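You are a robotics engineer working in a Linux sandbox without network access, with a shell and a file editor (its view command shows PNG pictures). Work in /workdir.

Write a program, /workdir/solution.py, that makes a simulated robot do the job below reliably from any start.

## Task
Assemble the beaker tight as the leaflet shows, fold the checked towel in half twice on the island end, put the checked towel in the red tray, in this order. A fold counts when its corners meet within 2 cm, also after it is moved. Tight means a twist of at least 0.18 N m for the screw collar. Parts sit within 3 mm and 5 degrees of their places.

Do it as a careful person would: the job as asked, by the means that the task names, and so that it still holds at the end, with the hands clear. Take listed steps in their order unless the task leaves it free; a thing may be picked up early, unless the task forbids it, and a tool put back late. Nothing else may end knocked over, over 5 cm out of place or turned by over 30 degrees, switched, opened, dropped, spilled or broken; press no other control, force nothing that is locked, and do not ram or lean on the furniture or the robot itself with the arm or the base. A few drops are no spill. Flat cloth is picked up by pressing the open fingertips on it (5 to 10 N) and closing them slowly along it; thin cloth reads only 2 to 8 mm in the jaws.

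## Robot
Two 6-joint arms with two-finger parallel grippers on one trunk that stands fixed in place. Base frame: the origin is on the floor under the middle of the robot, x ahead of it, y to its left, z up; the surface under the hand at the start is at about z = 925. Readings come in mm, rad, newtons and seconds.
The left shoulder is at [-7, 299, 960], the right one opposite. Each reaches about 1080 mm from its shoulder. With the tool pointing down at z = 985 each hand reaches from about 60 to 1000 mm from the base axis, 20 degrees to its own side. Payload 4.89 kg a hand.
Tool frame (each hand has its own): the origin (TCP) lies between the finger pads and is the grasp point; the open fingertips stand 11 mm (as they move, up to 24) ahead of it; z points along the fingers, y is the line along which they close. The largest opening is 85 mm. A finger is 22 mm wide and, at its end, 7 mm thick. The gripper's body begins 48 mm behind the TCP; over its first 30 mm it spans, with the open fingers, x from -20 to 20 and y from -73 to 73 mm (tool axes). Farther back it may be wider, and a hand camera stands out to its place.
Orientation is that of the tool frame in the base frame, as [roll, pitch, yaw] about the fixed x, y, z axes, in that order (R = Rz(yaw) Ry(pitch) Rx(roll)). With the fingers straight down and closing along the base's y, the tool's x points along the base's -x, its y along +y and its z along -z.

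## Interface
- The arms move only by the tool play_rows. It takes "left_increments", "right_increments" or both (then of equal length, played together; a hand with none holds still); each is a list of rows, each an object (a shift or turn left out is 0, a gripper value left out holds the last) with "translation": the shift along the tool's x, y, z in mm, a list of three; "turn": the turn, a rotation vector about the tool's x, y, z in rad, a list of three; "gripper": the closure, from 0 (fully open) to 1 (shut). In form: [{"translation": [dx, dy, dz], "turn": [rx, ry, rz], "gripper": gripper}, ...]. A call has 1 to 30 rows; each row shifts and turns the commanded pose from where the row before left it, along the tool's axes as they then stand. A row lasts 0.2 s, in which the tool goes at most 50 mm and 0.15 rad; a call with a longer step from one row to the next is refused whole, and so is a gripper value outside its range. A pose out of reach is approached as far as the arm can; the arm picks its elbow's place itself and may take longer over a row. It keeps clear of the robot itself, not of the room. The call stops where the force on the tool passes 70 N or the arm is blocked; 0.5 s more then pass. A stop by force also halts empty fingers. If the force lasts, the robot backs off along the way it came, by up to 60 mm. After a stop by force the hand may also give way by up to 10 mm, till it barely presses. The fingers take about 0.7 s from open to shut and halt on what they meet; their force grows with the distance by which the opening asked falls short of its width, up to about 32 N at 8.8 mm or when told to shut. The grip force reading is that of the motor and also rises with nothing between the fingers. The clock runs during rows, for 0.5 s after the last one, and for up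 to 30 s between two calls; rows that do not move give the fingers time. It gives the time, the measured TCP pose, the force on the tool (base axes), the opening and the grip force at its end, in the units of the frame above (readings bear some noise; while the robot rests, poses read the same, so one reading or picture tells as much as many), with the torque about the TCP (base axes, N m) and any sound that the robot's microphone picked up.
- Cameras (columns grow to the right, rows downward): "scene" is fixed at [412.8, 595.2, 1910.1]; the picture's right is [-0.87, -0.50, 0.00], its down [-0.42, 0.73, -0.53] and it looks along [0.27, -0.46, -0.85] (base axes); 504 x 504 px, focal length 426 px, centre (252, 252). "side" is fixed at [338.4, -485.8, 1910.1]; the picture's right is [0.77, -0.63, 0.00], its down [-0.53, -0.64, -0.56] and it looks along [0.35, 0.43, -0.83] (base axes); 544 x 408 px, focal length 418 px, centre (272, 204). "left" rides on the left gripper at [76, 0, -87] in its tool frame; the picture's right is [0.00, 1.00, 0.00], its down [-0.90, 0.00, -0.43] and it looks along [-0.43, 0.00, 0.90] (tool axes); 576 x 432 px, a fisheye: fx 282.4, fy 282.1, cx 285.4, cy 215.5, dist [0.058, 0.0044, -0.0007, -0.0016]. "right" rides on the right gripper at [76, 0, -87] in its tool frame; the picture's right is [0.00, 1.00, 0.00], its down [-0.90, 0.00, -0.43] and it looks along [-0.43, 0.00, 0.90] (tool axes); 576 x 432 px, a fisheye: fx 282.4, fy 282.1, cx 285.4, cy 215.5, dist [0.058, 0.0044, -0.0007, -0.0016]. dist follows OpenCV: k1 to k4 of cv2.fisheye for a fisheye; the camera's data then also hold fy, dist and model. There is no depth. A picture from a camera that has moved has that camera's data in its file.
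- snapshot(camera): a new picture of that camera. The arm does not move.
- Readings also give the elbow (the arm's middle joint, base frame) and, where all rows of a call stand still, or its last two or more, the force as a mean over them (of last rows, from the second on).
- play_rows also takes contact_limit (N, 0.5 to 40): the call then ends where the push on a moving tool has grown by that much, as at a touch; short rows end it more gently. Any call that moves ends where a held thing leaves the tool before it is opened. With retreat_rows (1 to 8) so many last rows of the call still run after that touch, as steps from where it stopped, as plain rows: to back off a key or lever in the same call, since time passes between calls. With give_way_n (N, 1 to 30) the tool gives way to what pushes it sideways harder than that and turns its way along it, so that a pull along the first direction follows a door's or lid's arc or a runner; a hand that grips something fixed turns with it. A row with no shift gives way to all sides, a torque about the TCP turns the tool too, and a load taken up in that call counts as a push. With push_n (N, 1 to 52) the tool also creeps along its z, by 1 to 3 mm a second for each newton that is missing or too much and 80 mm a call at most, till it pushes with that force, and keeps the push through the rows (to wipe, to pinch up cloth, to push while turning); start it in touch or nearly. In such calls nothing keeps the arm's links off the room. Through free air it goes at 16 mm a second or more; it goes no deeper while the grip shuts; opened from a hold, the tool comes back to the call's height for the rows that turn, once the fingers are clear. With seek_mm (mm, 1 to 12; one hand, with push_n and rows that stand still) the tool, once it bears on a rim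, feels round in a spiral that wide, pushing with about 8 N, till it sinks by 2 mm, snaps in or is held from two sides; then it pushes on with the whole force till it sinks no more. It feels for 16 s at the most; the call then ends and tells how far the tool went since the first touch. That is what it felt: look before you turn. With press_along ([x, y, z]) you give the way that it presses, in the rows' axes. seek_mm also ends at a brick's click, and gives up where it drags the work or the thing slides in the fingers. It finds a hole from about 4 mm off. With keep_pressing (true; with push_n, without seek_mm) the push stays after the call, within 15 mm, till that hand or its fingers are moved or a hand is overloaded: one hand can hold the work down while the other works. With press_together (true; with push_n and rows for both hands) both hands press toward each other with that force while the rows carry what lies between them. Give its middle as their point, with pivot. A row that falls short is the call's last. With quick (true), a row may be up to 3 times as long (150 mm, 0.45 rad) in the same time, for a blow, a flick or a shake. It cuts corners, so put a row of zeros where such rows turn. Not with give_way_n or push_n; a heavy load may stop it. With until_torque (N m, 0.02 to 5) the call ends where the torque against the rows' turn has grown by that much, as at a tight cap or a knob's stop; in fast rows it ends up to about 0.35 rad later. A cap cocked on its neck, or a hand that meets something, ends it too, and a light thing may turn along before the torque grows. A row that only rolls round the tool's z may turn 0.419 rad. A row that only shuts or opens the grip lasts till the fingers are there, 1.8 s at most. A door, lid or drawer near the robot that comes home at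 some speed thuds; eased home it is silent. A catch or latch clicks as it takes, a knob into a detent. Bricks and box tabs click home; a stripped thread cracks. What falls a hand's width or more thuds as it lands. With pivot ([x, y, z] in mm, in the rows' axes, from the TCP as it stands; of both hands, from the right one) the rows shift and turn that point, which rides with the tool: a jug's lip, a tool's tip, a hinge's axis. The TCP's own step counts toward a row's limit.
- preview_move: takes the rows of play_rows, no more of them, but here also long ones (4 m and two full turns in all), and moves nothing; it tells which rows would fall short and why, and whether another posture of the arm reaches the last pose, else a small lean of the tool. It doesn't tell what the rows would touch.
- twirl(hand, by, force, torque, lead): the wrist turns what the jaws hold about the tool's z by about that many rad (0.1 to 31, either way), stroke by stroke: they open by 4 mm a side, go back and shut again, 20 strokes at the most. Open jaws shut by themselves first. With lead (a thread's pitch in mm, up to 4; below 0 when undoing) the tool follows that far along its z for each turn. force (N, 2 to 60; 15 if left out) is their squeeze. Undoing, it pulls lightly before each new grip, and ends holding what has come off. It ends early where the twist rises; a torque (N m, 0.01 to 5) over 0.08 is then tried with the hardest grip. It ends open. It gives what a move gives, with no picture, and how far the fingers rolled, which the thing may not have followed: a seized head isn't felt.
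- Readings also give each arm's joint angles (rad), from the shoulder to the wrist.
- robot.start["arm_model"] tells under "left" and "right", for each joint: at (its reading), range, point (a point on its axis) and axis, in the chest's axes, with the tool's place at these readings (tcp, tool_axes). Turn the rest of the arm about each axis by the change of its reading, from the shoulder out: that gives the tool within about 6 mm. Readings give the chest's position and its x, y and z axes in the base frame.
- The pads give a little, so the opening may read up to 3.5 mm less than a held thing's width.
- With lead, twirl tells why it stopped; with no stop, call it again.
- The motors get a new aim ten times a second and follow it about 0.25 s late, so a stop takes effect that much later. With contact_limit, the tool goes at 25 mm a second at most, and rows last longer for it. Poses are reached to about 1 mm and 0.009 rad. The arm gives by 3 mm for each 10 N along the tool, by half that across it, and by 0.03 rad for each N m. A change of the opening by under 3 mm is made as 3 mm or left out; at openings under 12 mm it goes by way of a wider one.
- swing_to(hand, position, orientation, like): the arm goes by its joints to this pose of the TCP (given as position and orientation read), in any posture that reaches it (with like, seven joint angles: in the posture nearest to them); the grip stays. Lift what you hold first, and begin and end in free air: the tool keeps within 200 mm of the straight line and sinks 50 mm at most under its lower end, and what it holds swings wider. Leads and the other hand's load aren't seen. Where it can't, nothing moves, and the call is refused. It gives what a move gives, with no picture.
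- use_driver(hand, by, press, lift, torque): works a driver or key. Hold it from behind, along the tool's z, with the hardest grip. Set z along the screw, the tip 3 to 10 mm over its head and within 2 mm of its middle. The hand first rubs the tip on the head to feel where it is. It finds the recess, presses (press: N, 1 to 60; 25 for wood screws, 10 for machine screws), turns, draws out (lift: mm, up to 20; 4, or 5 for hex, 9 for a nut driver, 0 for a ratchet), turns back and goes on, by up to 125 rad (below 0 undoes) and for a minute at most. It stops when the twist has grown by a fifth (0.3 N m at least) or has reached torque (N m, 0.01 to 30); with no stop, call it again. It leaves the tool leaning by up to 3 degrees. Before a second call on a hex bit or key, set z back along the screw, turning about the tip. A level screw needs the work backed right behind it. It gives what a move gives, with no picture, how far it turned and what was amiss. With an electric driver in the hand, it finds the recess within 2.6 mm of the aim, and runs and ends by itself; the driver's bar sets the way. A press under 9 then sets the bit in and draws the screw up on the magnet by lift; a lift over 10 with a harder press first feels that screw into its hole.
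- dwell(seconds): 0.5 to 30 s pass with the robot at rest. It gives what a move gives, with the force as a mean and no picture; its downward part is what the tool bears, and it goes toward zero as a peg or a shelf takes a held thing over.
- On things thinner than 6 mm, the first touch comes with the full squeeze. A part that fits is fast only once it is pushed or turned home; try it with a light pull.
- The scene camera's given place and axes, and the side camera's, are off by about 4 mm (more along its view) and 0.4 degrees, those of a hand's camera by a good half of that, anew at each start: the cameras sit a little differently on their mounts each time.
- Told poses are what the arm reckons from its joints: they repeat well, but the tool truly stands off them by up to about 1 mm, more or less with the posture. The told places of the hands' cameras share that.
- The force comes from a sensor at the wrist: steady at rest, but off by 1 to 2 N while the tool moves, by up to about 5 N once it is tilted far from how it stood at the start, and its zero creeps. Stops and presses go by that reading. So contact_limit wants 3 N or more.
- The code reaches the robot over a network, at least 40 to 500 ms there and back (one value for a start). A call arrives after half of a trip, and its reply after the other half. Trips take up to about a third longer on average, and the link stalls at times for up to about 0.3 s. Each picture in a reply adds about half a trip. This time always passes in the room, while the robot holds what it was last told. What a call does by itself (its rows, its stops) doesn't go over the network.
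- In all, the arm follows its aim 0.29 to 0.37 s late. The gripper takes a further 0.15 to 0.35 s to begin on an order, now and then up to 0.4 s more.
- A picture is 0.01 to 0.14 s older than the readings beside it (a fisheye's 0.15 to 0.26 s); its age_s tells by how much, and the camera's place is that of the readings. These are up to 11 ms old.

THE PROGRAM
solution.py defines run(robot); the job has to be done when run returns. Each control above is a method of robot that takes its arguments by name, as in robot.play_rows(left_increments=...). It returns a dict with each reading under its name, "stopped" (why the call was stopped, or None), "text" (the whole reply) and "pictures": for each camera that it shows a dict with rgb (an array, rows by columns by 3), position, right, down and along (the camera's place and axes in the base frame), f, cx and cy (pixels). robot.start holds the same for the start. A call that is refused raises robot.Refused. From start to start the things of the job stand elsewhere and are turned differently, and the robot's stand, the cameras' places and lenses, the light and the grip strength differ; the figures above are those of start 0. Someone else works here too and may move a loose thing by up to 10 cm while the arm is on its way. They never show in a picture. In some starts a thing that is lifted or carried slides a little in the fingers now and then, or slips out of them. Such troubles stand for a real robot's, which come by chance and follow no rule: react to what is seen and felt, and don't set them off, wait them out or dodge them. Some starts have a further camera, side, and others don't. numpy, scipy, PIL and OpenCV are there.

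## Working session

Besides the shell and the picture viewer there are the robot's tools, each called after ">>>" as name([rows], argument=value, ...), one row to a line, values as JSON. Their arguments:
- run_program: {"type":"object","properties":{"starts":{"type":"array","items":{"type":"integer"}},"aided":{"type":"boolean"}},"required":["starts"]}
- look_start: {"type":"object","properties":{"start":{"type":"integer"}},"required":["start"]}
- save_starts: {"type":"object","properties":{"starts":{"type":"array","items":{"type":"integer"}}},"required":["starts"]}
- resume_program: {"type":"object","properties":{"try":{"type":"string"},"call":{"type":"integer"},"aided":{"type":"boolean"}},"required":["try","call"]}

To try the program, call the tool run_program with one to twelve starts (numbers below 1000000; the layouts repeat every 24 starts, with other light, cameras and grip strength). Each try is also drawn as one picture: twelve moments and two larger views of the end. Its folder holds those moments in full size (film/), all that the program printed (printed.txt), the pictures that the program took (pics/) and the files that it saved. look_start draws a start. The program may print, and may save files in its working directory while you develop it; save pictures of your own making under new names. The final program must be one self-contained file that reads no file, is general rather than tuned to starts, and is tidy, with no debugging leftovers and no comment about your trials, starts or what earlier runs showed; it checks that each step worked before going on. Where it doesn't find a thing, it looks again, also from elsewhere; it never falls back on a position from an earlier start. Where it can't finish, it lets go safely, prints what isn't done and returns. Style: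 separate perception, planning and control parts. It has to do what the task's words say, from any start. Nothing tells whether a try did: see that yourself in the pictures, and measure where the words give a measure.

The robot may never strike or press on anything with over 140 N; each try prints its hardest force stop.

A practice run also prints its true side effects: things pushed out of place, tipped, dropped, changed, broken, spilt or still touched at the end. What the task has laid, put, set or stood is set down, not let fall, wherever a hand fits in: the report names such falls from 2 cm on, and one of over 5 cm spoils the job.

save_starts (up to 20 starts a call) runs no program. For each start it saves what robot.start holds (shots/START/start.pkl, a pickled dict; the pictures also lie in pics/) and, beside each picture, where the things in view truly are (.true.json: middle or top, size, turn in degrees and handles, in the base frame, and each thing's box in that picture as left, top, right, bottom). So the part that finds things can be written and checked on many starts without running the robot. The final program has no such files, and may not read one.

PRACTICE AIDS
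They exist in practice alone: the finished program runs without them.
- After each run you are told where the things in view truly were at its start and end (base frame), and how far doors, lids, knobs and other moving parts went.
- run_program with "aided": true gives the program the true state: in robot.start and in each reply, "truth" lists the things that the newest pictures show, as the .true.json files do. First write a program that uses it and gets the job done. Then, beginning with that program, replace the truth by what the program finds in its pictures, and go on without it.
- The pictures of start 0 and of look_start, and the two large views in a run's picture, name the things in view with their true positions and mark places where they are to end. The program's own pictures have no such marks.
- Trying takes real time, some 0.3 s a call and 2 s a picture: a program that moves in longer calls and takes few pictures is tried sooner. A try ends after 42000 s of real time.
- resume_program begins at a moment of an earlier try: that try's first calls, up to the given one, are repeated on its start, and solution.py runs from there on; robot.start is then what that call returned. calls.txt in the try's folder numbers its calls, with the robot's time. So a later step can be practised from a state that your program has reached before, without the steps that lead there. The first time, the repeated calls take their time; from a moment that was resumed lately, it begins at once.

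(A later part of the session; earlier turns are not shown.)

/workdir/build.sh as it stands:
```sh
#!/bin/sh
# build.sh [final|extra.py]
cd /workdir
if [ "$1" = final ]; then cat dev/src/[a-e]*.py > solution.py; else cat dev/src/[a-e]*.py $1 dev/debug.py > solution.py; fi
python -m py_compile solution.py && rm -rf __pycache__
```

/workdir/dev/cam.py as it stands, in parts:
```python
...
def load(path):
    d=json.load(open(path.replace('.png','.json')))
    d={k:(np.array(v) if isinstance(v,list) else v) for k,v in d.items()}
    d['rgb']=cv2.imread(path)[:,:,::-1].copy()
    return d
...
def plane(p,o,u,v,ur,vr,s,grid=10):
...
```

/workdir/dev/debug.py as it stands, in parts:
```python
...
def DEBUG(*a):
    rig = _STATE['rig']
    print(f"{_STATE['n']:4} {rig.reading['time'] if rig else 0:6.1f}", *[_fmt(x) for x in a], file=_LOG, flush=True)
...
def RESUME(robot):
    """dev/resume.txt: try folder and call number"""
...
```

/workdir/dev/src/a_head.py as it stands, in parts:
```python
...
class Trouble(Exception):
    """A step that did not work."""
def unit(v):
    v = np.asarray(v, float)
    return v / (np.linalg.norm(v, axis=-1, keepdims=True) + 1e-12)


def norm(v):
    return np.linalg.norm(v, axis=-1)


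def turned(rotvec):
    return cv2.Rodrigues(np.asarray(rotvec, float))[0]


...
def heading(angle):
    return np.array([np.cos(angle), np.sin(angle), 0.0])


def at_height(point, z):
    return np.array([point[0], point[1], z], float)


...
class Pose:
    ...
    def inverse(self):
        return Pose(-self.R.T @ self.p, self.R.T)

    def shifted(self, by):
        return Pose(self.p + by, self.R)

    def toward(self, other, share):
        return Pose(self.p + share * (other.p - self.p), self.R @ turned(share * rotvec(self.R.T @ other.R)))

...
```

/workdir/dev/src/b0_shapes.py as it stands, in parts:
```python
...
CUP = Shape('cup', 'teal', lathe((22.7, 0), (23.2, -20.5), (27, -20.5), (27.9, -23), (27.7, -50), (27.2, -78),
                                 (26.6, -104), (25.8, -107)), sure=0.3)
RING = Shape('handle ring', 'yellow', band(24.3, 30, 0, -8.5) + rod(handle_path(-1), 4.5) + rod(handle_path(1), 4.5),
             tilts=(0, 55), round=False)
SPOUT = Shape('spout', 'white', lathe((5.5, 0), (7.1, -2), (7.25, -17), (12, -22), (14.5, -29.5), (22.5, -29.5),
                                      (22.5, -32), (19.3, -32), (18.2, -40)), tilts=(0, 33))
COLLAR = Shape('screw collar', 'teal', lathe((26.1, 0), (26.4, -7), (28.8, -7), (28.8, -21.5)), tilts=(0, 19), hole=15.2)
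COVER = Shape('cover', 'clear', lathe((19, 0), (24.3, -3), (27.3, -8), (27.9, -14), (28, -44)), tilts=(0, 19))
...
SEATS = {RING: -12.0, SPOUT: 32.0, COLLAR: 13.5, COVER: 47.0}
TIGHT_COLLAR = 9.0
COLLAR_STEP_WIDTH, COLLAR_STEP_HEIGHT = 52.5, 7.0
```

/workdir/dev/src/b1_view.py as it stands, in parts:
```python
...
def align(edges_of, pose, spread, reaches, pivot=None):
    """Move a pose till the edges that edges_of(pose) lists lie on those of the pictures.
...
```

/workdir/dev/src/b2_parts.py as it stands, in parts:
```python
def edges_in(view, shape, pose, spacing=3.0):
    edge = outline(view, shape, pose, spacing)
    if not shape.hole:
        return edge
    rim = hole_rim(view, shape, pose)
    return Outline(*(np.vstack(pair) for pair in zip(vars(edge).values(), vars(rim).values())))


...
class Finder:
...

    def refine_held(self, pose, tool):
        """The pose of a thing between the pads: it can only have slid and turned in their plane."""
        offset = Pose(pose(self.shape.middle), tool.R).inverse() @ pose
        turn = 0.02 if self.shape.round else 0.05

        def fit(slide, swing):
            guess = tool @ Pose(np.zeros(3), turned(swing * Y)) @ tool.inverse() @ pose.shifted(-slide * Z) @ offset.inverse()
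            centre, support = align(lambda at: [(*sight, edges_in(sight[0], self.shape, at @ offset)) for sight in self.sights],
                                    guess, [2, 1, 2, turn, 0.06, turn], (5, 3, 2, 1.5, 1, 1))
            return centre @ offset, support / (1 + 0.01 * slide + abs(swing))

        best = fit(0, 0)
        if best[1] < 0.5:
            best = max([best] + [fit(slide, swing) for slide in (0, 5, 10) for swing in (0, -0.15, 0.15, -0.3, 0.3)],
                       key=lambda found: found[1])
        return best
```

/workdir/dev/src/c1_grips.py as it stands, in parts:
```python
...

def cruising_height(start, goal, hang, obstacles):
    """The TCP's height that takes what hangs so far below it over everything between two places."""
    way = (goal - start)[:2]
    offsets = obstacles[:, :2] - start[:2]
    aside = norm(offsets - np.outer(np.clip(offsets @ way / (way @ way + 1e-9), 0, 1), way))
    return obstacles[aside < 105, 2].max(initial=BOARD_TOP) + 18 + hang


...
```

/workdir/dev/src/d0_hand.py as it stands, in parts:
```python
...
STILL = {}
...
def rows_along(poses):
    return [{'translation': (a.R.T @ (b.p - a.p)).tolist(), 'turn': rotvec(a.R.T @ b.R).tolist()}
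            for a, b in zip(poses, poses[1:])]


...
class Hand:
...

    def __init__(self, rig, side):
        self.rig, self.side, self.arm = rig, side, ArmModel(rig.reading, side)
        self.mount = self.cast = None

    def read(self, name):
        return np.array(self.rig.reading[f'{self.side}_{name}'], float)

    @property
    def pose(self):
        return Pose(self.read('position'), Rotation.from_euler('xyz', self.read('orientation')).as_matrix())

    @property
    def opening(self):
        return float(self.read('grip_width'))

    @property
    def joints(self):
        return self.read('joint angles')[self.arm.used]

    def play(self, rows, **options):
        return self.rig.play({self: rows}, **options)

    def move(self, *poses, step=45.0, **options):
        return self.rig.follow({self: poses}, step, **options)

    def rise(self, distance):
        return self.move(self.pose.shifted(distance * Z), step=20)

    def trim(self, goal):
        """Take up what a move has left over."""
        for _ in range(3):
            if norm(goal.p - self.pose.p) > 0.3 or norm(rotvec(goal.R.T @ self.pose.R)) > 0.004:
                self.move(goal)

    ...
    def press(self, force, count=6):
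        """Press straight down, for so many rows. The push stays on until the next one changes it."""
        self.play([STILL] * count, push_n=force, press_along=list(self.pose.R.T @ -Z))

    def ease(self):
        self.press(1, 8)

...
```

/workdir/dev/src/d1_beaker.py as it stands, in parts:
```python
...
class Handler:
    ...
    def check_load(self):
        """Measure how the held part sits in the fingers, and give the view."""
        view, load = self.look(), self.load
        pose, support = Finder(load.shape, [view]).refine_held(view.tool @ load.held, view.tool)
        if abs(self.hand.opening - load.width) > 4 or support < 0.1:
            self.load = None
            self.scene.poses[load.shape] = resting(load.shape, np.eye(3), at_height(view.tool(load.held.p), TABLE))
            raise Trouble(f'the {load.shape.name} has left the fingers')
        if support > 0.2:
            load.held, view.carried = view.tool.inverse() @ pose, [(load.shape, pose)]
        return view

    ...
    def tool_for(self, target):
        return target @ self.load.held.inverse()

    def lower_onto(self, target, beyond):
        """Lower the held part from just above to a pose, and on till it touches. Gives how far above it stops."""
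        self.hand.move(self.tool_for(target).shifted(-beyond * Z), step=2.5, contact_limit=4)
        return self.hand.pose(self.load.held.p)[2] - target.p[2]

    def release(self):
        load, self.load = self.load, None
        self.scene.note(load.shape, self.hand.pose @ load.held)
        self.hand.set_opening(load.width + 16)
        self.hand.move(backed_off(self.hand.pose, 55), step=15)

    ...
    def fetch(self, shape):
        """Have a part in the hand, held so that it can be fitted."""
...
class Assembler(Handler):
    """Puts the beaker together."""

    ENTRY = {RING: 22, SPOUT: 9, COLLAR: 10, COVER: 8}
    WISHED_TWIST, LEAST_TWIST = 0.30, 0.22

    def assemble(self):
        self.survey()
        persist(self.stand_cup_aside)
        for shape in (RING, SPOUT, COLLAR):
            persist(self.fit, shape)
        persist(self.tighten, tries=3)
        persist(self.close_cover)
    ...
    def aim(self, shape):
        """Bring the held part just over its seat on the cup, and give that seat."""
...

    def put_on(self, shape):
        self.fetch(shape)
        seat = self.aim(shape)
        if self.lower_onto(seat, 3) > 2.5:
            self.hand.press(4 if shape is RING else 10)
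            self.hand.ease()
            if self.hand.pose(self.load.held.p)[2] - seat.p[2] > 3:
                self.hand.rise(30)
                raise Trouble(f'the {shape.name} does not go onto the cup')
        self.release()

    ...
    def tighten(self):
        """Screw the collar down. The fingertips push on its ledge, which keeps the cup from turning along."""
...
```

```bash
cd /workdir && awk '$1>=60 && $1<=113' runs/020_start1/log.txt | cut -c1-150; echo; awk '$1>=256 && $1<=299' runs/020_start7/log.txt | cut -c1-150;  awk '$1>=88 && $1<=112' runs/020_start7/log.txt | cut -c1-150
```

```text
  65  105.4   held handle ring 0.60 moved [0.1 0.5 0.1] [-0.3  1.2  0.5] err [-0.5 -0.6 -0.5] truetilt 0
  65  105.4 take handle ring opening 8.70 lean 0.72
  68  111.1   held handle ring 0.63 moved [-0.1  0.1  0.2] [-0.4 -0.2  0. ] err [-1.1 -0.2 -1.5] truetilt 0
  68  111.1   support cup 0.74 err [-0.1  0.6  0.5] truetilt 0
  71  114.4   held handle ring 0.64 moved [-0.1  0.  -0. ] [ 0.  -0.3 -0.2] err [-0.7  0.3 -1.9] truetilt 1
  71  114.4   support cup 0.50 err [-0.2  0.2  0.5] truetilt 0
  75  119.2   lowered 19.98
  78  124.6 TROUBLE in fit the handle ring does not go onto the cup
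  80  125.4   held handle ring 0.62 moved [ 0.  -0.1 -0.4] [-0.2  0.3 -0.2] err [ 0.   0.2 -1.6] truetilt 1
  83  128.7   held handle ring 0.62 moved [ 0.1 -0.1  0. ] [0.1 0.4 0.1] err [-0.7 -0.4 -1.5] truetilt 1
  83  128.7   support cup 0.72 err [0.  1.  0.5] truetilt 0
  86  132.0   held handle ring 0.62 moved [-0.1  0.  -0. ] [ 0.  -0.3 -0.2] err [-0.2  0.4 -1.4] truetilt 1
  86  132.0   support cup 0.46 err [-0.1  0.   0.5] truetilt 0
  90  136.7   lowered 19.87
  93  142.1 TROUBLE in fit the handle ring does not go onto the cup
  95  143.0   held handle ring 0.63 moved [-0.1  0.1 -0.8] [-0.2  0.6  0.1] err [ 0.2 -0.3 -1.8] truetilt 1
  98  146.3   held handle ring 0.64 moved [ 0.2 -0.1 -0.1] [0.  0.6 0. ] err [-0.5  0.2 -1.4] truetilt 1
  98  146.3   support cup 0.75 err [0.1 0.5 0.5] truetilt 0
 101  149.5   held handle ring 0.63 moved [ 0.  -0.1 -0.2] [ 0.4  0.3 -0.2] err [-0.8  0.3 -1.2] truetilt 1
 101  149.5   support cup 0.38 err [0.1 0.1 0.5] truetilt 0
 105  156.2   lowered -1.61
 113  167.5   follow cup [ 515.4 -451.3 1035.4] tilt 0 0.49 err [0.4 0.7 3.9] truetilt 0
 113  167.5   sits handle ring 0.57 off [ 0.4 -0.1 -0.2] tilt 1.32 err [-0.2  1.2 -0.2] truetilt 0
 113  167.5 == CHECK fit handle ring

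 256  456.6   held cover 0.79 moved [ 3.1  0.6 -2.2] [ 0.3 -4.7 -0.2] err [-2.1 -0.1  1.5] truetilt 0
 256  456.6 take cover opening 55.10 lean 0.43
 258  457.8   held cover 0.79 moved [ 1.1  0.  -0.7] [ 0.1 -2.8 -0.2] err [-3.2 -0.   2.2] truetilt 0
 261  463.4   held cover 0.74 moved [ 0.1 -0.  -0.1] [ 0.1 -0.1  0.1] err [-3.2  0.   2.5] truetilt 8
 261  463.4   support cup 0.62 err [ 0.7 -0.5  0.5] truetilt 0
 264  467.7   held cover 0.65 moved [-0.9  0.2  0.1] [0.8 3.3 0.3] err [-1.8  0.2  1.8] truetilt 8
 264  467.7   support cup 0.19 err [ 0.6 -0.4  0.5] truetilt 0
 268  472.8   lowered 6.71
 271  478.3 TROUBLE in close_cover the cover does not go onto the cup
 273  479.2   held cover 0.75 moved [-1.  -0.2 -0.2] [-0.7  6.1  0.1] err [-1.5  0.1  1.9] truetilt 8
 275  480.4   held cover 0.75 moved [-0.2 -0.   0. ] [-0.3  0.8  0.1] err [-1.4  0.1  1.9] truetilt 8
 278  483.6   held cover 0.76 moved [-0.1  0.2  0. ] [ 0.2 -0.1  0. ] err [-1.6  0.1  1.2] truetilt 0
 278  483.6   support cup 0.63 err [ 0.7 -0.3  0.5] truetilt 0
 281  487.1   held cover 0.81 moved [-0.1 -0.2 -0. ] [-0.6  1.   0.1] err [-1.  -0.1  2. ] truetilt 1
 281  487.1   support cup 0.35 err [ 0.6 -0.3  0.5] truetilt 0
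 285  492.4   lowered 6.79
 293  503.6   support cup 0.30 err [ 0.6 -0.3  0.5] truetilt 0
 299  511.5   !!  heard: snap
  91  157.6   follow spout [ 780.7 -261.   977.6] tilt 0 0.93 err [ 0.7 -0.   0.6] truetilt 0
  96  165.4   support spout 0.04 err [-74.3   3.    0.6] truetilt 0
  97  167.0 TROUBLE in take the fingers have missed the spout
 104  179.8   follow spout [ 790.3 -265.   977.6] tilt 0 0.08 err [-64.7  -1.    0.6] truetilt 0
 104  179.8   search spout [ 854.8 -264.4  979. ] tilt 0 0.84 err [-0.2 -0.4  2. ] truetilt 0
 111  195.0   follow spout [ 855.4 -264.3  978. ] tilt 0 0.92 err [ 0.4 -0.3  1. ] truetilt 0
```

```bash
cd /workdir && python -c "
import pickle,numpy as np
for s in (1,2,7,12):
    V=pickle.load(open(f'runs/020_start{s}/views.pkl','rb'))
    last=None
    for v in V:
        t=v['truth']
        c,k=t.get('screw collar'),t.get('beaker cup')
        if c and c['centre'][2]>1000 and c['centre'][2]<1040:
            cur=(c['yaw']-k['yaw'])%360
            if last is None or abs(cur-last)>0.5: print(s,v['n'],'rel',cur,c['foot_top_z'],end=' | ')
            last=cur
    print()
"; grep -n "CHECK" runs/020_start7/log.txt; awk '$1>=183 && $1<=243' runs/020_start7/log.txt | cut -c1-120
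```

```text
1 186 rel 164.0 [1024.0, 1045.0] | 1 210 rel 265.0 [1022.0, 1043.0] | 1 226 rel 8.0 [1019.0, 1041.0] | 1 246 rel 321.0 [1019.0, 1041.0] | 
2 172 rel 150.0 [1024.0, 1045.0] | 2 196 rel 253.0 [1022.0, 1043.0] | 2 212 rel 358.0 [1019.0, 1041.0] | 2 229 rel 306.0 [1019.0, 1041.0] | 2 266 rel 307.0 [1019.0, 1041.0] | 
7 179 rel 350.0 [1024.0, 1045.0] | 7 202 rel 91.0 [1022.0, 1043.0] | 7 218 rel 194.0 [1019.0, 1041.0] | 7 239 rel 148.0 [1019.0, 1041.0] | 7 273 rel 147.0 [1019.0, 1041.0] | 7 293 rel 148.0 [1019.0, 1041.0] | 
12 158 rel 28.0 [1024.0, 1045.0] | 12 183 rel 134.0 [1022.0, 1043.0] | 12 199 rel 236.0 [1019.0, 1041.0] | 12 218 rel 184.0 [1019.0, 1041.0] | 12 254 rel 185.0 [1019.0, 1041.0] | 
7:  17   24.6 == CHECK survey 
14:  45   75.3 == CHECK stand_cup_aside 
26:  85  148.0 == CHECK fit handle ring
43: 142  239.3 == CHECK fit spout
55: 183  308.4 == CHECK fit screw collar
70: 236  426.2 == CHECK tighten 
91: 302  519.8 == CHECK close_cover 
 183  308.4   follow cup [ 518.6 -446.7 1034. ] tilt 0 0.47 err [ 0.6 -0.7  2.5] truetilt 0
 183  308.4   sits screw collar 0.72 off [ 0.   0.1 -0.1] tilt 0.00 err [ 0.6 -0.6  0.7] truetilt 0
 183  308.4 == CHECK fit screw collar
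 188  319.9   support cup 0.42 err [ 0.6 -0.7  0.5] truetilt 0
 193  327.4     twist 0.03 z 1056.40
 202  357.8   support cup 0.42 err [-0.1 -0.1  0.5] truetilt 0
 209  367.5     twist -0.02 z 1054.10
 218  398.2   support cup 0.41 err [-0.3 -0.4  0.5] truetilt 0
 225  408.2   !! stopped in row 4 (right hand): the torque grew by the amount asked; the commanded pose is 
 225  408.2     twist -0.02 z 1054.70
 227  411.8     twist 0.08 z 1054.30
 228  413.1     twist 0.14 z 1054.20
 229  414.6     twist 0.22 z 1054.20
 230  415.9     twist 0.10 z 1054.10
 231  417.3     twist 0.11 z 1054.10
 232  418.6     twist 0.21 z 1054.10
 233  419.9     twist 0.27 z 1054.10
 236  426.2 == CHECK tighten 
 243  438.7   follow cover [ 766.2 -437.3  980.2] tilt 0 0.71 err [ 1.2 -0.3 -0.8] truetilt 0
```

```bash
cd /workdir && cat > dev/ed.py <<'EOF'
import os; os.chdir('/workdir')
def sub(name, old, new, count=1):
    path = name if '/' in name else [f'dev/src/{f}' for f in sorted(os.listdir('dev/src')) if f.startswith(name)][0]
    s = open(path).read()
    assert old in s, (path, old)
    open(path, 'w').write(s.replace(old, new, count))
def between(name, first, after, new):
    """replace from the text first up to (not including) the text after (None: the end)"""
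    path = name if '/' in name else [f'dev/src/{f}' for f in sorted(os.listdir('dev/src')) if f.startswith(name)][0]
    s = open(path).read()
    a = s.index(first); b = len(s) if after is None else s.index(after, a + 1)
    open(path, 'w').write(s[:a] + new + s[b:])
EOF
python - <<'EOF'
exec(open('/workdir/dev/ed.py').read())
between('b2', '    def refine_held', None, '''    def refine_held(self, pose, tool):
        """The pose of a thing between the pads: it can only have slid and swung in their plane."""
        offset = Pose(pose(self.shape.middle), tool.R).inverse() @ pose
        play = 1e-4 if self.shape.round else 0.05

        def fit(slide, swing, doubt):
            guess = tool @ Pose(np.zeros(3), turned(swing * Y)) @ tool.inverse() @ pose.shifted(-slide * Z)
            centre, support = align(lambda at: [(*sight, edges_in(sight[0], self.shape, at @ offset)) for sight in self.sights],
                                    guess @ offset.inverse(), [2, 1, 2, play, doubt, play], (5, 3, 2, 1.5, 1, 1))
            return centre @ offset, support

        plain = fit(0, 0, play)
        if plain[1] > 0.55:
            return plain
        other = max((fit(slide, swing, 0.06) for slide in (0, 5, 10) for swing in (0, -0.15, 0.15, -0.3, 0.3)),
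                    key=lambda found: found[1])
        return other if other[1] > plain[1] + 0.18 else plain

''')
sub('d1', """        if support > 0.2:
            load.held""", """        change = norm(pose(load.shape.points) - view.tool(load.held(load.shape.points))).max()
        if support > 0.2 and (change > 2.5 or not load.shape.round):
            load.held""")
between('d1', '    def put_on', '    def fit', '''    def slip_on(self, seat):
        """Lower the held part onto its seat. Where it catches on a rim, shift it toward the spot that bears."""
        hand, shape = self.hand, self.load.shape
        for _ in range(6):
            unloaded = hand.wrench
            high = self.lower_onto(seat, 3)
            if high < 2.5:
                return
            hand.press(5 if shape is RING else 10)
            hand.play([STILL] * 3)
            force, moment = hand.wrench - unloaded
            hand.ease()
            if self.height_over(seat) < 2.5:
                return
            rim = hand.pose(self.load.held([0, 0, -self.RIMS[shape]]))
            bearing = bearing_point(hand.pose.p, force, moment, rim[2])
            seat = seat.shifted(0.8 * unit(at_height(bearing - rim, 0)))
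            hand.rise(8)
            hand.trim(self.tool_for(seat).shifted((high + 3) * Z))
        hand.rise(30)
        raise Trouble(f'the {shape.name} does not go onto the cup')

    def put_on(self, shape):
        self.fetch(shape)
        self.slip_on(self.aim(shape))
        self.release()

''')
sub('d1', """        return self.hand.pose(self.load.held.p)[2] - target.p[2]
""", """        return self.height_over(target)

    def height_over(self, target):
        return self.hand.pose(self.load.held.p)[2] - target.p[2]
""")
sub('d1', """    WISHED_TWIST""", """    RIMS = {RING: 8.5, SPOUT: 40, COLLAR: 21.5, COVER: 44}
    WISHED_TWIST""")
sub('d0', """    @property
    def joints""", """    @property
    def wrench(self):
        \"\"\"The force on the tool (N) and the moment about its TCP (N mm).\"\"\"
        return np.array([self.read('ft_force'), 1000 * self.read('moment')])

    @property
    def joints""")
sub('c1', """def cruising_height""", """def bearing_point(tcp, force, moment, z):
    \"\"\"Where, at that height, an upward force acts that has this moment about the TCP.\"\"\"
    lever = np.cross(force, moment) / (force @ force + 1e-6)
    return tcp + lever + force * (z - tcp[2] - lever[2]) / max(force[2], 0.5)


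def cruising_height""")
EOF
cat > dev/x2.py <<'EOF'

_bp = bearing_point
def bearing_point(tcp, f, m, z):
    r = _bp(tcp, f, m, z); DEBUG('   bears', f, m, 'at', r - _STATE['scene'].poses[CUP].p); return r

def run(robot):
    rig, scene = RESUME(robot)
    job = Assembler(rig.right, scene)
    for shape in (RING, SPOUT, COLLAR, COVER):
        job.fetch(shape)
        for off in ([2, 0, 0], [0, -2, 0], [-1.5, 1.5, 0]) if shape in (RING, COVER, COLLAR) else ([0, 0, 0],):
            seat = job.aim(shape).shifted(np.array(off, float))
            job.hand.trim(job.tool_for(seat).shifted((job.ENTRY[shape] + 3) * Z))
            DEBUG('OFFSET', shape, off)
            try: job.slip_on(seat)
            except Trouble as e: DEBUG(e)
            DEBUG('  in at', job.hand.pose(job.load.held.p) - scene.poses[CUP].p)
            if off[0] and off[1] or not any(off): break
            job.hand.move(job.hand.pose.shifted(30 * Z), step=4)
        job.release(); scene.fitted.append(shape)
        if shape is COLLAR: job.tighten()
EOF
grep CHECK runs/020_start1/log.txt | head -2; echo "020_start1 47" > dev/resume.txt; ./build.sh dev/x2.py
```

```text
  17   24.2 == CHECK survey 
  46   76.5 == CHECK stand_cup_aside 
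```

>>> resume_program(try="020_start1", call=47, aided=true)

```text
start 1: the program ran to its end; ended at 591 s after 373 calls; force stops 0; side effects: none; picture: runs/021_start1/film.png
truly, at the start (base frame, mm): beaker cup middle [633.0, -244.0, 990.0], turned -81.0 degrees; handle ring middle [885.0, -337.0, 970.0], turned -91.0 degrees; spout middle [777.0, -244.0, 957.0], turned -126.0 degrees; screw collar middle [641.0, -393.0, 948.0], turned 57.0 degrees; spout cover middle [766.0, -412.0, 959.0], turned -13.0 degrees; checked towel middle [726.0, 17.0, 926.0], its own corners [[574.0, 220.0, 926.0], [579.0, -192.0, 926.0], [879.0, -188.0, 926.0], [871.0, 224.0, 926.0]], 100% lying open; island end top [690.0, -113.0, 925.0], turned -90.0 degrees; tray top [693.0, 371.0, 929.0], turned -90.0 degrees
truly, at the end (base frame, mm): beaker cup middle [519.0, -452.0, 978.0], turned -81.0 degrees; handle ring middle [519.0, -452.0, 993.0], turned -179.0 degrees; spout middle [519.0, -452.0, 1044.0], turned -121.0 degrees; screw collar middle [521.0, -450.0, 1038.0], turned 91.0 degrees; spout cover middle [766.0, -412.0, 959.0], turned -13.0 degrees; checked towel middle [726.0, 17.0, 926.0], its own corners [[574.0, 220.0, 926.0], [579.0, -192.0, 926.0], [879.0, -188.0, 926.0], [871.0, 224.0, 926.0]], 100% lying open; island end top [690.0, -113.0, 925.0], turned -90.0 degrees; tray top [693.0, 371.0, 929.0], turned -90.0 degrees; orange t-shirt middle [711.0, -589.0, 955.0], its own corners (two of the hem, then the upper outer ends) [[679.0, -600.0, 934.0], [705.0, -607.0, 926.0], [769.0, -675.0, 926.0], [684.0, -489.0, 927.0]], the middle of its top edge [755.0, -572.0, 927.0], 21% lying open; drying board middle [780.0, -336.0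, 957.0], turned -91.0 degrees; red tray middle [693.0, 371.0, 942.0], turned -90.0 degrees
<run_path>.Trouble: the fingers have missed the collar
```

```bash
cd /workdir && d=$(ls -d runs/021*); grep -E "TROUBLE|CRASH|Error|!!|OFFSET|bears|lowered|in at|end;|does not" $d/log.txt | cut -c1-140
```

```text
  78  122.5 OFFSET handle ring (2, 0, 0)
  79  124.0   lowered 19.84
  82  129.7    bears [ 0.3 -0.2  5.1] [ 90. 270.  30.] at [-0.5 16.9 -1.3]
  87  135.4   lowered 19.18
  90  140.8    bears [-0.2  0.2  4.8] [-100.  210.  -20.] at [  9.  -19.9  -1.3]
  95  146.4   lowered 18.09
  98  151.8    bears [-0.1  0.1  4.4] [ 30. 290.   0.] at [-12.9   6.4  -4.3]
 103  157.5   lowered 16.39
 106  162.9    bears [1.4 0.  5. ] [-110.  310.   30.] at [-10.7 -21.6  -4.8]
 111  168.3   lowered 16.09
 114  173.7    bears [-0.3 -0.4  5. ] [120. 300.  20.] at [-7.5 23.7 -5.5]
 119  179.3   lowered 14.69
 122  184.7    bears [-0.6  0.4  5.1] [-100.  240.  -10.] at [  4.8 -19.6  -6. ]
 127  190.1 the handle ring does not go onto the cup
 127  190.1   in at [ 0.8  0.2 35.8]
 140  205.4 OFFSET handle ring (0, -2, 0)
 141  206.9   lowered 20.12
 144  212.3    bears [-0.1 -0.4  5.3] [ 90. 200.  10.] at [11.1 15.  -0.7]
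 149  217.9   lowered 18.77
 152  223.3    bears [ 0.3  0.3 -0.2] [-40.  20. -10.] at [  3.1  -2.3 104. ]
 157  228.7   lowered 18.67
 160  234.1    bears [0.  0.  0.3] [10. 10. 20.] at [ 16.3  32.1 -14.6]
 165  239.5   lowered 18.48
 168  244.9    bears [-0.6  0.  -0.5] [  0. -80.  30.] at [ 84.9  29.1 149.3]
 173  250.3   lowered 18.67
 176  255.7    bears [ 0.2 -0.3  5.6] [140. 300.  30.] at [-2.6 23.5 -2.8]
 181  261.3   lowered 17.57
 184  266.7    bears [0.2 0.2 4.5] [-30. 330. -40.] at [-22.1  -6.2  -4.6]
 189  272.3 the handle ring does not go onto the cup
 189  272.3   in at [ 0.9 -0.6 38.2]
 202  287.5 OFFSET handle ring (-1.50, 1.50, 0)
 203  289.0   lowered 19.86
 206  294.4    bears [0.  0.2 4.1] [-70. 100.   0.] at [ 22.7 -16.3  -0.6]
 211  300.1   lowered 20.00
 214  305.4    bears [-0.2 -0.1  4.8] [ 30. 120.   0.] at [22.3  7.  -0.4]
 219  310.9   lowered 20.16
 222  316.3    bears [0.4 0.7 4.8] [-110.  200.  -20.] at [  6.6 -21.9  -0.9]
 227  323.7   lowered -2.14
 227  323.7   in at [  0.6  -0.5 -14.1]
 260  366.9 OFFSET spout (0, 0, 0)
 261  369.0   lowered -0.20
 261  369.0   in at [ 0.6 -0.1 31.8]
 294  412.0 OFFSET screw collar (2, 0, 0)
 295  413.6   lowered 7.66
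 298  419.0    bears [-0.5  0.1  6.6] [-40. 160.   0.] at [-20.8  -6.5  -5.1]
 303  424.6   lowered 7.86
 306  430.0    bears [-0.4  0.4  9.8] [-100. -200.  -10.] at [ 23.  -12.3  -5.2]
 309  433.9   lowered 2.66
 312  439.2   in at [ 2.3 -0.5 15.5]
 325  454.9 OFFSET screw collar (0, -2, 0)
 326  456.4   lowered 9.09
 329  461.8    bears [-0.4  0.3  9.6] [270. -40.   0.] at [ 2.1 25.5  0.9]
 334  467.4   lowered 8.68
 337  472.9    bears [-0.6  0.8  9.7] [  90. -190.    0.] at [18.2  5.6 -2.3]
 342  479.1   lowered -0.53
 342  479.1   in at [ 0.7 -0.8 13. ]
 352  491.4 OFFSET screw collar (-1.50, 1.50, 0)
 353  492.9   lowered 8.49
 356  498.2    bears [-0.5  0.2 10.8] [-240.  -50.  -20.] at [  1.1 -21.9   0.2]
 361  503.8   lowered 8.58
 364  509.2    bears [ 0.2 -0.4 11.8] [-210.   50.   10.] at [ -9.2 -16.5   0.4]
 369  515.0   lowered 7.88
 372  520.4    bears [-0.8  0.  10.8] [-190. -140.  -10.] at [  9.5 -17.8  -0. ]
 377  526.0   lowered 7.48
 380  531.4    bears [-1.  -0.1  9.4] [ 170. -210.   30.] at [20.1 17.2 -0.7]
 385  537.0   lowered 7.78
 388  542.3    bears [-0.4 -0.1  9.2] [-200. -140.  -20.] at [ 12.4 -22.   -0.2]
 393  548.1   lowered 5.48
 396  553.5    bears [-0.3  0.6  9.2] [ 110. -170.  -10.] at [16.4  9.1 -2.9]
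 401  559.0 the screw collar does not go onto the cup
 401  559.0   in at [-0.1  0.4 52.4]
 420  590.8 TROUBLE in tighten the fingers have missed the collar
 420  590.8 CRASH
 420  590.8 end; real s 658.77
```

```bash
cd /workdir && python - <<'EOF'
exec(open('/workdir/dev/ed.py').read())
between('c1', 'def bearing_point', 'def cruising_height', '''def hooking(seat, mouth, low):
    """Poses that bring a part in slantwise: its low side passes the rim, draws the cup into line, and it is righted.

    mouth is the radius (below 0 for a plug), how deep that edge lies under the part's top, and how far it goes in.
    """
    radius, depth, entry = mouth
    edge = seat.p + (entry - depth) * Z + abs(radius) * low
    slant = Pose(edge, turned(0.15 * np.cross(Z, low))) @ Pose(-edge) @ seat.shifted(entry * Z)
    out = np.sign(radius) * low
    return (slant.shifted(3.5 * out + 3 * Z), slant.shifted(3.5 * out - 5 * Z),
            slant.shifted(-1.2 * out), seat.shifted(entry * Z - 1.2 * out))


''')
between('d1', '    def slip_on', '    def put_on', '''    def hook_on(self, seat, low):
        """Start the held part on the rim slantwise, and give its seat as it then lies."""
        hand = self.hand
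        above, beside, drawn, level = hooking(seat, MOUTHS[self.load.shape], low)
        hand.rise(6)
        hand.move(self.tool_for(above), step=5)
        hand.trim(self.tool_for(above))
        hand.move(self.tool_for(beside), step=1.0, contact_limit=3)
        dip = self.height_over(drawn) * Z
        hand.move(self.tool_for(drawn.shifted(dip + 0.3 * Z)), step=1.0)
        hand.move(*(self.tool_for(drawn.toward(level, share).shifted(dip)) for share in np.linspace(0.2, 1, 5)))
        return Pose(at_height(level.p, seat.p[2]), seat.R)

    def slip_on(self, seat):
        """Lower the held part onto its seat; slantwise, where it catches on the rim."""
        hand, shape = self.hand, self.load.shape
        away = -unit(at_height(hand.pose.R[:, 0] * np.sign(hand.pose.R[0, 0]), 0))
        for low in (None, away, -away, np.cross(Z, away)):
            if self.lower_onto(seat if low is None else self.hook_on(seat, low), 3) < 2.5:
                return
        hand.rise(30)
        raise Trouble(f'the {shape.name} does not go onto the cup')

''')
between('d1', '    RIMS =', '    WISHED', '')
between('d0', '''    @property
    def wrench''', '''    @property
    def joints''', '')
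sub('b0', 'TIGHT_COLLAR', '''MOUTHS = {RING: (24.0, 8.5, 20.5), SPOUT: (-18.2, 40, 8), COLLAR: (23.5, 21.5, 9), COVER: (26.5, 44, 7)}
TIGHT_COLLAR''')
EOF
cat > dev/x2.py <<'EOF'

def run(robot):
    rig, scene = RESUME(robot)
    job = Assembler(rig.right, scene); hand = job.hand
    for shape in (RING, SPOUT, COLLAR, COVER):
        job.fetch(shape)
        trials = [(off, m) for off, m in (([1.5, 0, 0], 'hook'), ([0, -1.5, 0], 'hook'), ([-1.5, 0, 0], 'hook'), ([0, 1.5, 0], 'hook'), ([1.5, 1.5, 0], 'seek'), ([0, 0, 0], 'all'))]
        for off, method in trials if shape is not SPOUT else trials[-1:]:
            seat = job.aim(shape).shifted(np.array(off, float))
            hand.trim(job.tool_for(seat).shifted((job.ENTRY[shape] + 3) * Z))
            DEBUG('OFFSET', shape, off, method)
            if method == 'all':
                job.slip_on(seat); break
            if method == 'hook':
                away = -unit(at_height(hand.pose.R[:, 0] * np.sign(hand.pose.R[0, 0]), 0))
                s2 = job.hook_on(seat, -away)
                DEBUG('  hooked', job.height_over(seat) - MOUTHS[shape][2], hand.read('ft_force'))
                job.lower_onto(s2, 3)
            elif job.lower_onto(seat, 3) > 2.5:
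                hand.play([STILL] * 3, push_n=8, seek_mm=3)
                DEBUG('  seek', job.height_over(seat), rig.reading['stopped'], rig.reading['text'][-300:].replace('\n', ' '))
                hand.ease()
            hand.move(hand.pose.shifted(30 * Z), step=4)
        job.release(); scene.fitted.append(shape)
        if shape is COLLAR: job.tighten()
EOF
./build.sh dev/x2.py
```

```text
(no output)
```

>>> resume_program(try="020_start1", call=47, aided=true)

```text
start 1: the program ran to its end; ended at 530 s after 308 calls; force stops 0; side effects: du collar is still touched; picture: runs/022_start1/film.png
truly, at the start (base frame, mm): beaker cup middle [633.0, -244.0, 990.0], turned -81.0 degrees; handle ring middle [885.0, -337.0, 970.0], turned -91.0 degrees; spout middle [777.0, -244.0, 957.0], turned -126.0 degrees; screw collar middle [641.0, -393.0, 948.0], turned 57.0 degrees; spout cover middle [766.0, -412.0, 959.0], turned -13.0 degrees; checked towel middle [726.0, 17.0, 926.0], its own corners [[574.0, 220.0, 926.0], [579.0, -192.0, 926.0], [879.0, -188.0, 926.0], [871.0, 224.0, 926.0]], 100% lying open; island end top [690.0, -113.0, 925.0], turned -90.0 degrees; tray top [693.0, 371.0, 929.0], turned -90.0 degrees
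truly, at the end (base frame, mm): beaker cup middle [569.0, -568.0, 1176.0], turned -145.0 degrees; handle ring middle [571.0, -570.0, 1190.0], turned 122.0 degrees; spout middle [573.0, -573.0, 1241.0], turned 173.0 degrees; screw collar middle [573.0, -572.0, 1232.0], turned 22.0 degrees; spout cover middle [766.0, -412.0, 959.0], turned -13.0 degrees; checked towel middle [726.0, 17.0, 926.0], its own corners [[574.0, 220.0, 926.0], [579.0, -192.0, 926.0], [879.0, -188.0, 926.0], [871.0, 224.0, 926.0]], 100% lying open; island end top [690.0, -113.0, 925.0], turned -90.0 degrees; tray top [693.0, 371.0, 929.0], turned -90.0 degrees; orange t-shirt middle [711.0, -589.0, 955.0], its own corners (two of the hem, then the upper outer ends) [[679.0, -600.0, 934.0], [705.0, -607.0, 926.0], [769.0, -675.0, 926.0], [684.0, -489.0, 927.0]], the middle of its top edge [755.0, -572.0, 927.0], 21% lying open; red tray middle [693.0, 371.0, 942.0], turned -90.0 degrees; drying board middle [780.0, -336.0, 957.0], turned -91.0 degrees
<run_path>.Trouble: the cup is not to be found
```

```bash
cd /workdir && d=$(ls -d runs/022*); grep -E "TROUBLE|CRASH|Error|!!|OFFSET|hooked|lowered|seek|end;|does not" $d/log.txt | cut -c1-200
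```

```text
  78  122.4 OFFSET handle ring (1.50, 0, 0) hook
  86  134.5   hooked -5.10 [ 0.4 -0.2  0.3]
  87  136.9   lowered -1.64
 100  152.5 OFFSET handle ring (0, -1.50, 0) hook
 108  164.8   hooked -4.50 [-0.6 -0.3 -0.5]
 109  167.2   lowered -1.96
 122  182.7 OFFSET handle ring (-1.50, 0, 0) hook
 130  194.8   hooked -4.13 [ 0.1 -0.9 -0.1]
 131  197.5   lowered -1.67
 144  213.2 OFFSET handle ring (0, 1.50, 0) hook
 152  225.1   hooked -4.72 [-0.2 -0.1 -0.7]
 153  227.6   lowered -1.81
 166  243.2 OFFSET handle ring (1.50, 1.50, 0) seek
 167  244.8   lowered 19.57
 168  244.8   !! stopped in row 3 (right hand): it sank and bears again, or is held from two sides; the com
 168  250.8   seek -3.98 stopped in row 3 (right hand): it sank and bears again, or is held from two sides; the commanded pose is now the measured one  -2.618] the right tool went since the first touc
 182  268.6 OFFSET handle ring (0, 0, 0) all
 183  271.9   lowered -1.79
 212  310.8 OFFSET spout (0, 0, 0) all
 213  312.8   lowered -0.12
 246  356.8 OFFSET screw collar (1.50, 0, 0) hook
 254  368.5   hooked -2.66 [ 0.4 -0.7  2.5]
 255  369.6   lowered 5.54
 268  385.1 OFFSET screw collar (0, -1.50, 0) hook
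 276  396.8   hooked -4.29 [-0.3 -0.9  0.3]
 277  398.6   lowered -0.49
 355  530.0 CRASH
 355  530.0 end; real s 874.86
```

```bash
cd /workdir && cat > dev/x2.py <<'EOF'

def run(robot):
    rig, scene = RESUME(robot)
    job = Assembler(rig.right, scene); hand = job.hand
    for shape in (COLLAR, COVER):
        job.fetch(shape)
        trials = [[1.5, 0, 0], [0, -1.5, 0], [-1.5, 0, 0], [0, 1.5, 0], [1.5, 1.5, 0], [-1.5, -1.5, 0]]
        for off in trials:
            seat = job.aim(shape).shifted(np.array(off, float))
            hand.trim(job.tool_for(seat).shifted((job.ENTRY[shape] + 3) * Z))
            DEBUG('OFFSET', shape, off)
            if job.lower_onto(seat, 3) > 2.5:
                hand.play([STILL] * 3, push_n=8, seek_mm=3)
                t = rig.reading['text']
                DEBUG('  seek', hand.pose(job.load.held.p) - seat.p + off, rig.reading['stopped'][30:80], t[t.find('tool went'):][:100].replace('\n', ' '))
                hand.ease()
            if off is trials[-1]: break
            hand.play([{'turn': [0, 0, -0.1]}] * 2 + [{'turn': [0, 0, -0.1], 'translation': [0, 0, -1]}] * 2)
            hand.move(hand.pose.shifted(30 * Z), step=4)
        job.release(); scene.fitted.append(shape)
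        if shape is COLLAR: job.tighten()
EOF
./build.sh dev/x2.py; echo "020_start1 151" > dev/resume.txt; grep CHECK runs/020_start1/log.txt
```

```text
  17   24.2 == CHECK survey 
  46   76.5 == CHECK stand_cup_aside 
 113  167.5 == CHECK fit handle ring
 151  224.4 == CHECK fit spout
 189  282.5 == CHECK fit screw collar
 243  400.9 == CHECK tighten 
 290  468.4 == CHECK close_cover 
```

>>> resume_program(try="020_start1", call=151, aided=true)

```text
start 1: the program ran to its end; ended at 290 s after 34 calls; force stops 0; side effects: du collar is still touched; picture: runs/023_start1/film.png
truly, at the start (base frame, mm): beaker cup middle [633.0, -244.0, 990.0], turned -81.0 degrees; handle ring middle [885.0, -337.0, 970.0], turned -91.0 degrees; spout middle [777.0, -244.0, 957.0], turned -126.0 degrees; screw collar middle [641.0, -393.0, 948.0], turned 57.0 degrees; spout cover middle [766.0, -412.0, 959.0], turned -13.0 degrees; checked towel middle [726.0, 17.0, 926.0], its own corners [[574.0, 220.0, 926.0], [579.0, -192.0, 926.0], [879.0, -188.0, 926.0], [871.0, 224.0, 926.0]], 100% lying open; island end top [690.0, -113.0, 925.0], turned -90.0 degrees; tray top [693.0, 371.0, 929.0], turned -90.0 degrees
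truly, at the end (base frame, mm): beaker cup middle [512.0, -451.0, 979.0], turned -82.0 degrees; handle ring middle [512.0, -451.0, 993.0], turned 178.0 degrees; spout middle [511.0, -451.0, 1045.0], turned -128.0 degrees; screw collar middle [515.0, -451.0, 1044.0], turned 81.0 degrees; spout cover middle [766.0, -412.0, 959.0], turned -13.0 degrees; checked towel middle [726.0, 17.0, 926.0], its own corners [[574.0, 220.0, 926.0], [579.0, -192.0, 926.0], [879.0, -188.0, 926.0], [871.0, 224.0, 926.0]], 100% lying open; island end top [690.0, -113.0, 925.0], turned -90.0 degrees; tray top [693.0, 371.0, 929.0], turned -90.0 degrees; orange t-shirt middle [711.0, -589.0, 955.0], its own corners (two of the hem, then the upper outer ends) [[679.0, -600.0, 934.0], [705.0, -607.0, 926.0], [769.0, -675.0, 926.0], [684.0, -489.0, 927.0]], the middle of its top edge [755.0, -572.0, 927.0], 21% lying open; drying board middle [780.0, -336.0, 957.0], turned -91.0 degrees; red tray middle [693.0, 371.0, 942.0], turned -90.0 degrees
TypeError: 'NoneType' object is not subscriptable
```

```bash
cd /workdir && d=$(ls -d runs/023*); grep -E "TROUBLE|CRASH|Error|OFFSET|hooked|lowered|seek|end;|does not|heard" $d/log.txt | cut -c1-200
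```

```text
 183  271.8 OFFSET screw collar (1.50, 0, 0)
 184  273.1   lowered 9.72
 185  290.4 CRASH
    DEBUG('  seek', hand.pose(job.load.held.p) - seat.p + off, rig.reading['stopped'][30:80], t[t.find('tool went'):][:100].replace('\n', ' '))
TypeError: 'NoneType' object is not subscriptable
 185  290.4 end; real s 97.18
```

```bash
cd /workdir && cat > dev/x2.py <<'EOF'

def wobbling(seat, depth, high, tilt=0.1):
    level = seat.shifted(high * Z); rim = level.p - depth * Z
    about = lambda axis: Pose(rim, turned(axis)) @ Pose(-rim) @ level
    return [about(tilt * min(k / 3, 1, (27 - k) / 3) * heading(k * np.pi / 6)) for k in range(1, 28)]

def run(robot):
    rig, scene = RESUME(robot)
    job = Assembler(rig.right, scene); hand = job.hand
    for shape in (COLLAR, COVER):
        job.fetch(shape)
        trials = [(o, m) for o in ([1.5, 0, 0], [0, -1.8, 0], [-1.5, 0, 0], [0, 1.8, 0], [1.8, 1.8, 0]) for m in ('wobble', 'hook')]
        for off, method in trials:
            seat = job.aim(shape).shifted(np.array(off, float))
            hand.trim(job.tool_for(seat).shifted((job.ENTRY[shape] + 3) * Z))
            high = job.lower_onto(seat, -3)
            if high > 4:
                if method == 'wobble':
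                    hand.move(*map(job.tool_for, wobbling(seat, MOUTHS[shape][1], high - 1.5)))
                    s2 = seat
                else:
                    away = -unit(at_height(hand.pose.R[:, 0] * np.sign(hand.pose.R[0, 0]), 0))
                    s2 = job.hook_on(seat, -away)
                f = hand.read('ft_force')
                hand.move(job.tool_for(s2).shifted(3 * Z), step=2.5); hand.play([STILL] * 2)
                DEBUG('RESULT', shape, off, method, 'caught', high, 'after', f, 'then', job.height_over(seat), hand.read('ft_force'))
            else: DEBUG('RESULT', shape, off, 'direct')
            hand.move(hand.pose.shifted(30 * Z), step=4)
        job.slip_on(job.aim(shape))
        job.release(); scene.fitted.append(shape)
        if shape is COLLAR: job.tighten()
EOF
./build.sh dev/x2.py
```

```text
(no output)
```

>>> resume_program(try="020_start1", call=151, aided=true)

```text
start 1: the program ran to its end; ended at 936 s after 489 calls; force stops 0; side effects: none; picture: runs/024_start1/film.png
truly, at the start (base frame, mm): beaker cup middle [633.0, -244.0, 990.0], turned -81.0 degrees; handle ring middle [885.0, -337.0, 970.0], turned -91.0 degrees; spout middle [777.0, -244.0, 957.0], turned -126.0 degrees; screw collar middle [641.0, -393.0, 948.0], turned 57.0 degrees; spout cover middle [766.0, -412.0, 959.0], turned -13.0 degrees; checked towel middle [726.0, 17.0, 926.0], its own corners [[574.0, 220.0, 926.0], [579.0, -192.0, 926.0], [879.0, -188.0, 926.0], [871.0, 224.0, 926.0]], 100% lying open; island end top [690.0, -113.0, 925.0], turned -90.0 degrees; tray top [693.0, 371.0, 929.0], turned -90.0 degrees
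truly, at the end (base frame, mm): beaker cup middle [513.0, -452.0, 978.0], turned -83.0 degrees; handle ring middle [513.0, -453.0, 993.0], turned 179.0 degrees; spout middle [514.0, -452.0, 1044.0], turned -131.0 degrees; screw collar middle [513.0, -452.0, 1030.0], turned -120.0 degrees; spout cover middle [513.0, -452.0, 1057.0], turned -14.0 degrees; checked towel middle [726.0, 17.0, 926.0], its own corners [[574.0, 220.0, 926.0], [579.0, -192.0, 926.0], [879.0, -188.0, 926.0], [871.0, 224.0, 926.0]], 100% lying open; island end top [690.0, -113.0, 925.0], turned -90.0 degrees; tray top [693.0, 371.0, 929.0], turned -90.0 degrees; orange t-shirt middle [711.0, -589.0, 955.0], its own corners (two of the hem, then the upper outer ends) [[679.0, -600.0, 934.0], [705.0, -607.0, 926.0], [769.0, -675.0, 926.0], [684.0, -489.0, 927.0]], the middle of its top edge [755.0, -572.0, 927.0], 21% lying open; drying board middle [780.0, -336.0, 957.0], turned -91.0 degrees; red tray middle [693.0, 371.0, 942.0], turned -90.0 degrees
```

```bash
cd /workdir && d=$(ls -d runs/024*); grep -E "TROUBLE|CRASH|Error|RESULT|end;|does not|heard" $d/log.txt | cut -c1-200
```

```text
 187  281.7 RESULT screw collar (1.50, 0, 0) wobble caught 9.52 after [-0.3 -0.9 -0.8] then 5.42 [-1.3 -0.4  7. ]
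 201  299.2 RESULT screw collar (1.50, 0, 0) direct
 216  322.8 RESULT screw collar (0, -1.80, 0) wobble caught 9.34 after [-0.6 -1.  -0.7] then 6.95 [-0.6 -1.1  9.3]
 240  353.9 RESULT screw collar (0, -1.80, 0) hook caught 7.44 after [-0.2 -0.7 -0.2] then 3.45 [-0.6 -0.8 -0.2]
 257  379.2 RESULT screw collar (-1.50, 0, 0) wobble caught 6.54 after [-0.5 -1.3 -0.7] then 5.67 [-0.2 -1.1  6.3]
 281  410.3 RESULT screw collar (-1.50, 0, 0) hook caught 7.93 after [ 0.4 -0.9 -0.1] then 3.34 [ 0.4 -0.9 -0.5]
 298  435.8 RESULT screw collar (0, 1.80, 0) wobble caught 9.14 after [-0.6 -1.  -0.7] then 6.53 [-0.8 -0.8  8.9]
 322  466.9 RESULT screw collar (0, 1.80, 0) hook caught 8.83 after [-0.8 -0.4  9.2] then 6.35 [ 0.3 -1.7 16.9]
 339  492.6 RESULT screw collar (1.80, 1.80, 0) wobble caught 7.33 after [-0.2 -0.9  1.8] then 7.07 [-0.4 -0.9 10.8]
 363  523.8 RESULT screw collar (1.80, 1.80, 0) hook caught 6.85 after [-0.1 -0.5 -0.4] then 3.03 [-0.4 -1.5 -0.3]
 470  714.9 RESULT cover (1.50, 0, 0) wobble caught 6.98 after [-0.2 -0.3  3.7] then 5.38 [-0.7  0.   8.3]
 491  742.5 RESULT cover (1.50, 0, 0) hook caught 7.05 after [ 1.  -1.3  7. ] then 4.05 [ 1.2 -0.9  8.7]
 508  767.4 RESULT cover (0, -1.80, 0) wobble caught 9.05 after [-0.5 -0.7 -0.2] then 5.04 [-1.2 -0.4  4.9]
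 532  798.1 RESULT cover (0, -1.80, 0) hook caught 4.85 after [ 0.1 -1.4  5.3] then 4.05 [ 0.8 -0.5  7.7]
 549  823.2 RESULT cover (-1.50, 0, 0) wobble caught 5.25 after [-0.2 -0.2 -0.1] then 2.95 [-0.1 -0.2 -0.3]
 573  853.8 RESULT cover (-1.50, 0, 0) hook caught 4.15 after [ 0.7 -0.1 -0.1] then 2.75 [-0.2 -0.3 -0.4]
 585  868.4 RESULT cover (0, 1.80, 0) direct
 599  885.2 RESULT cover (0, 1.80, 0) direct
 613  902.0 RESULT cover (1.80, 1.80, 0) direct
 627  918.9 RESULT cover (1.80, 1.80, 0) direct
 640  935.5 end; real s 1148.33
```

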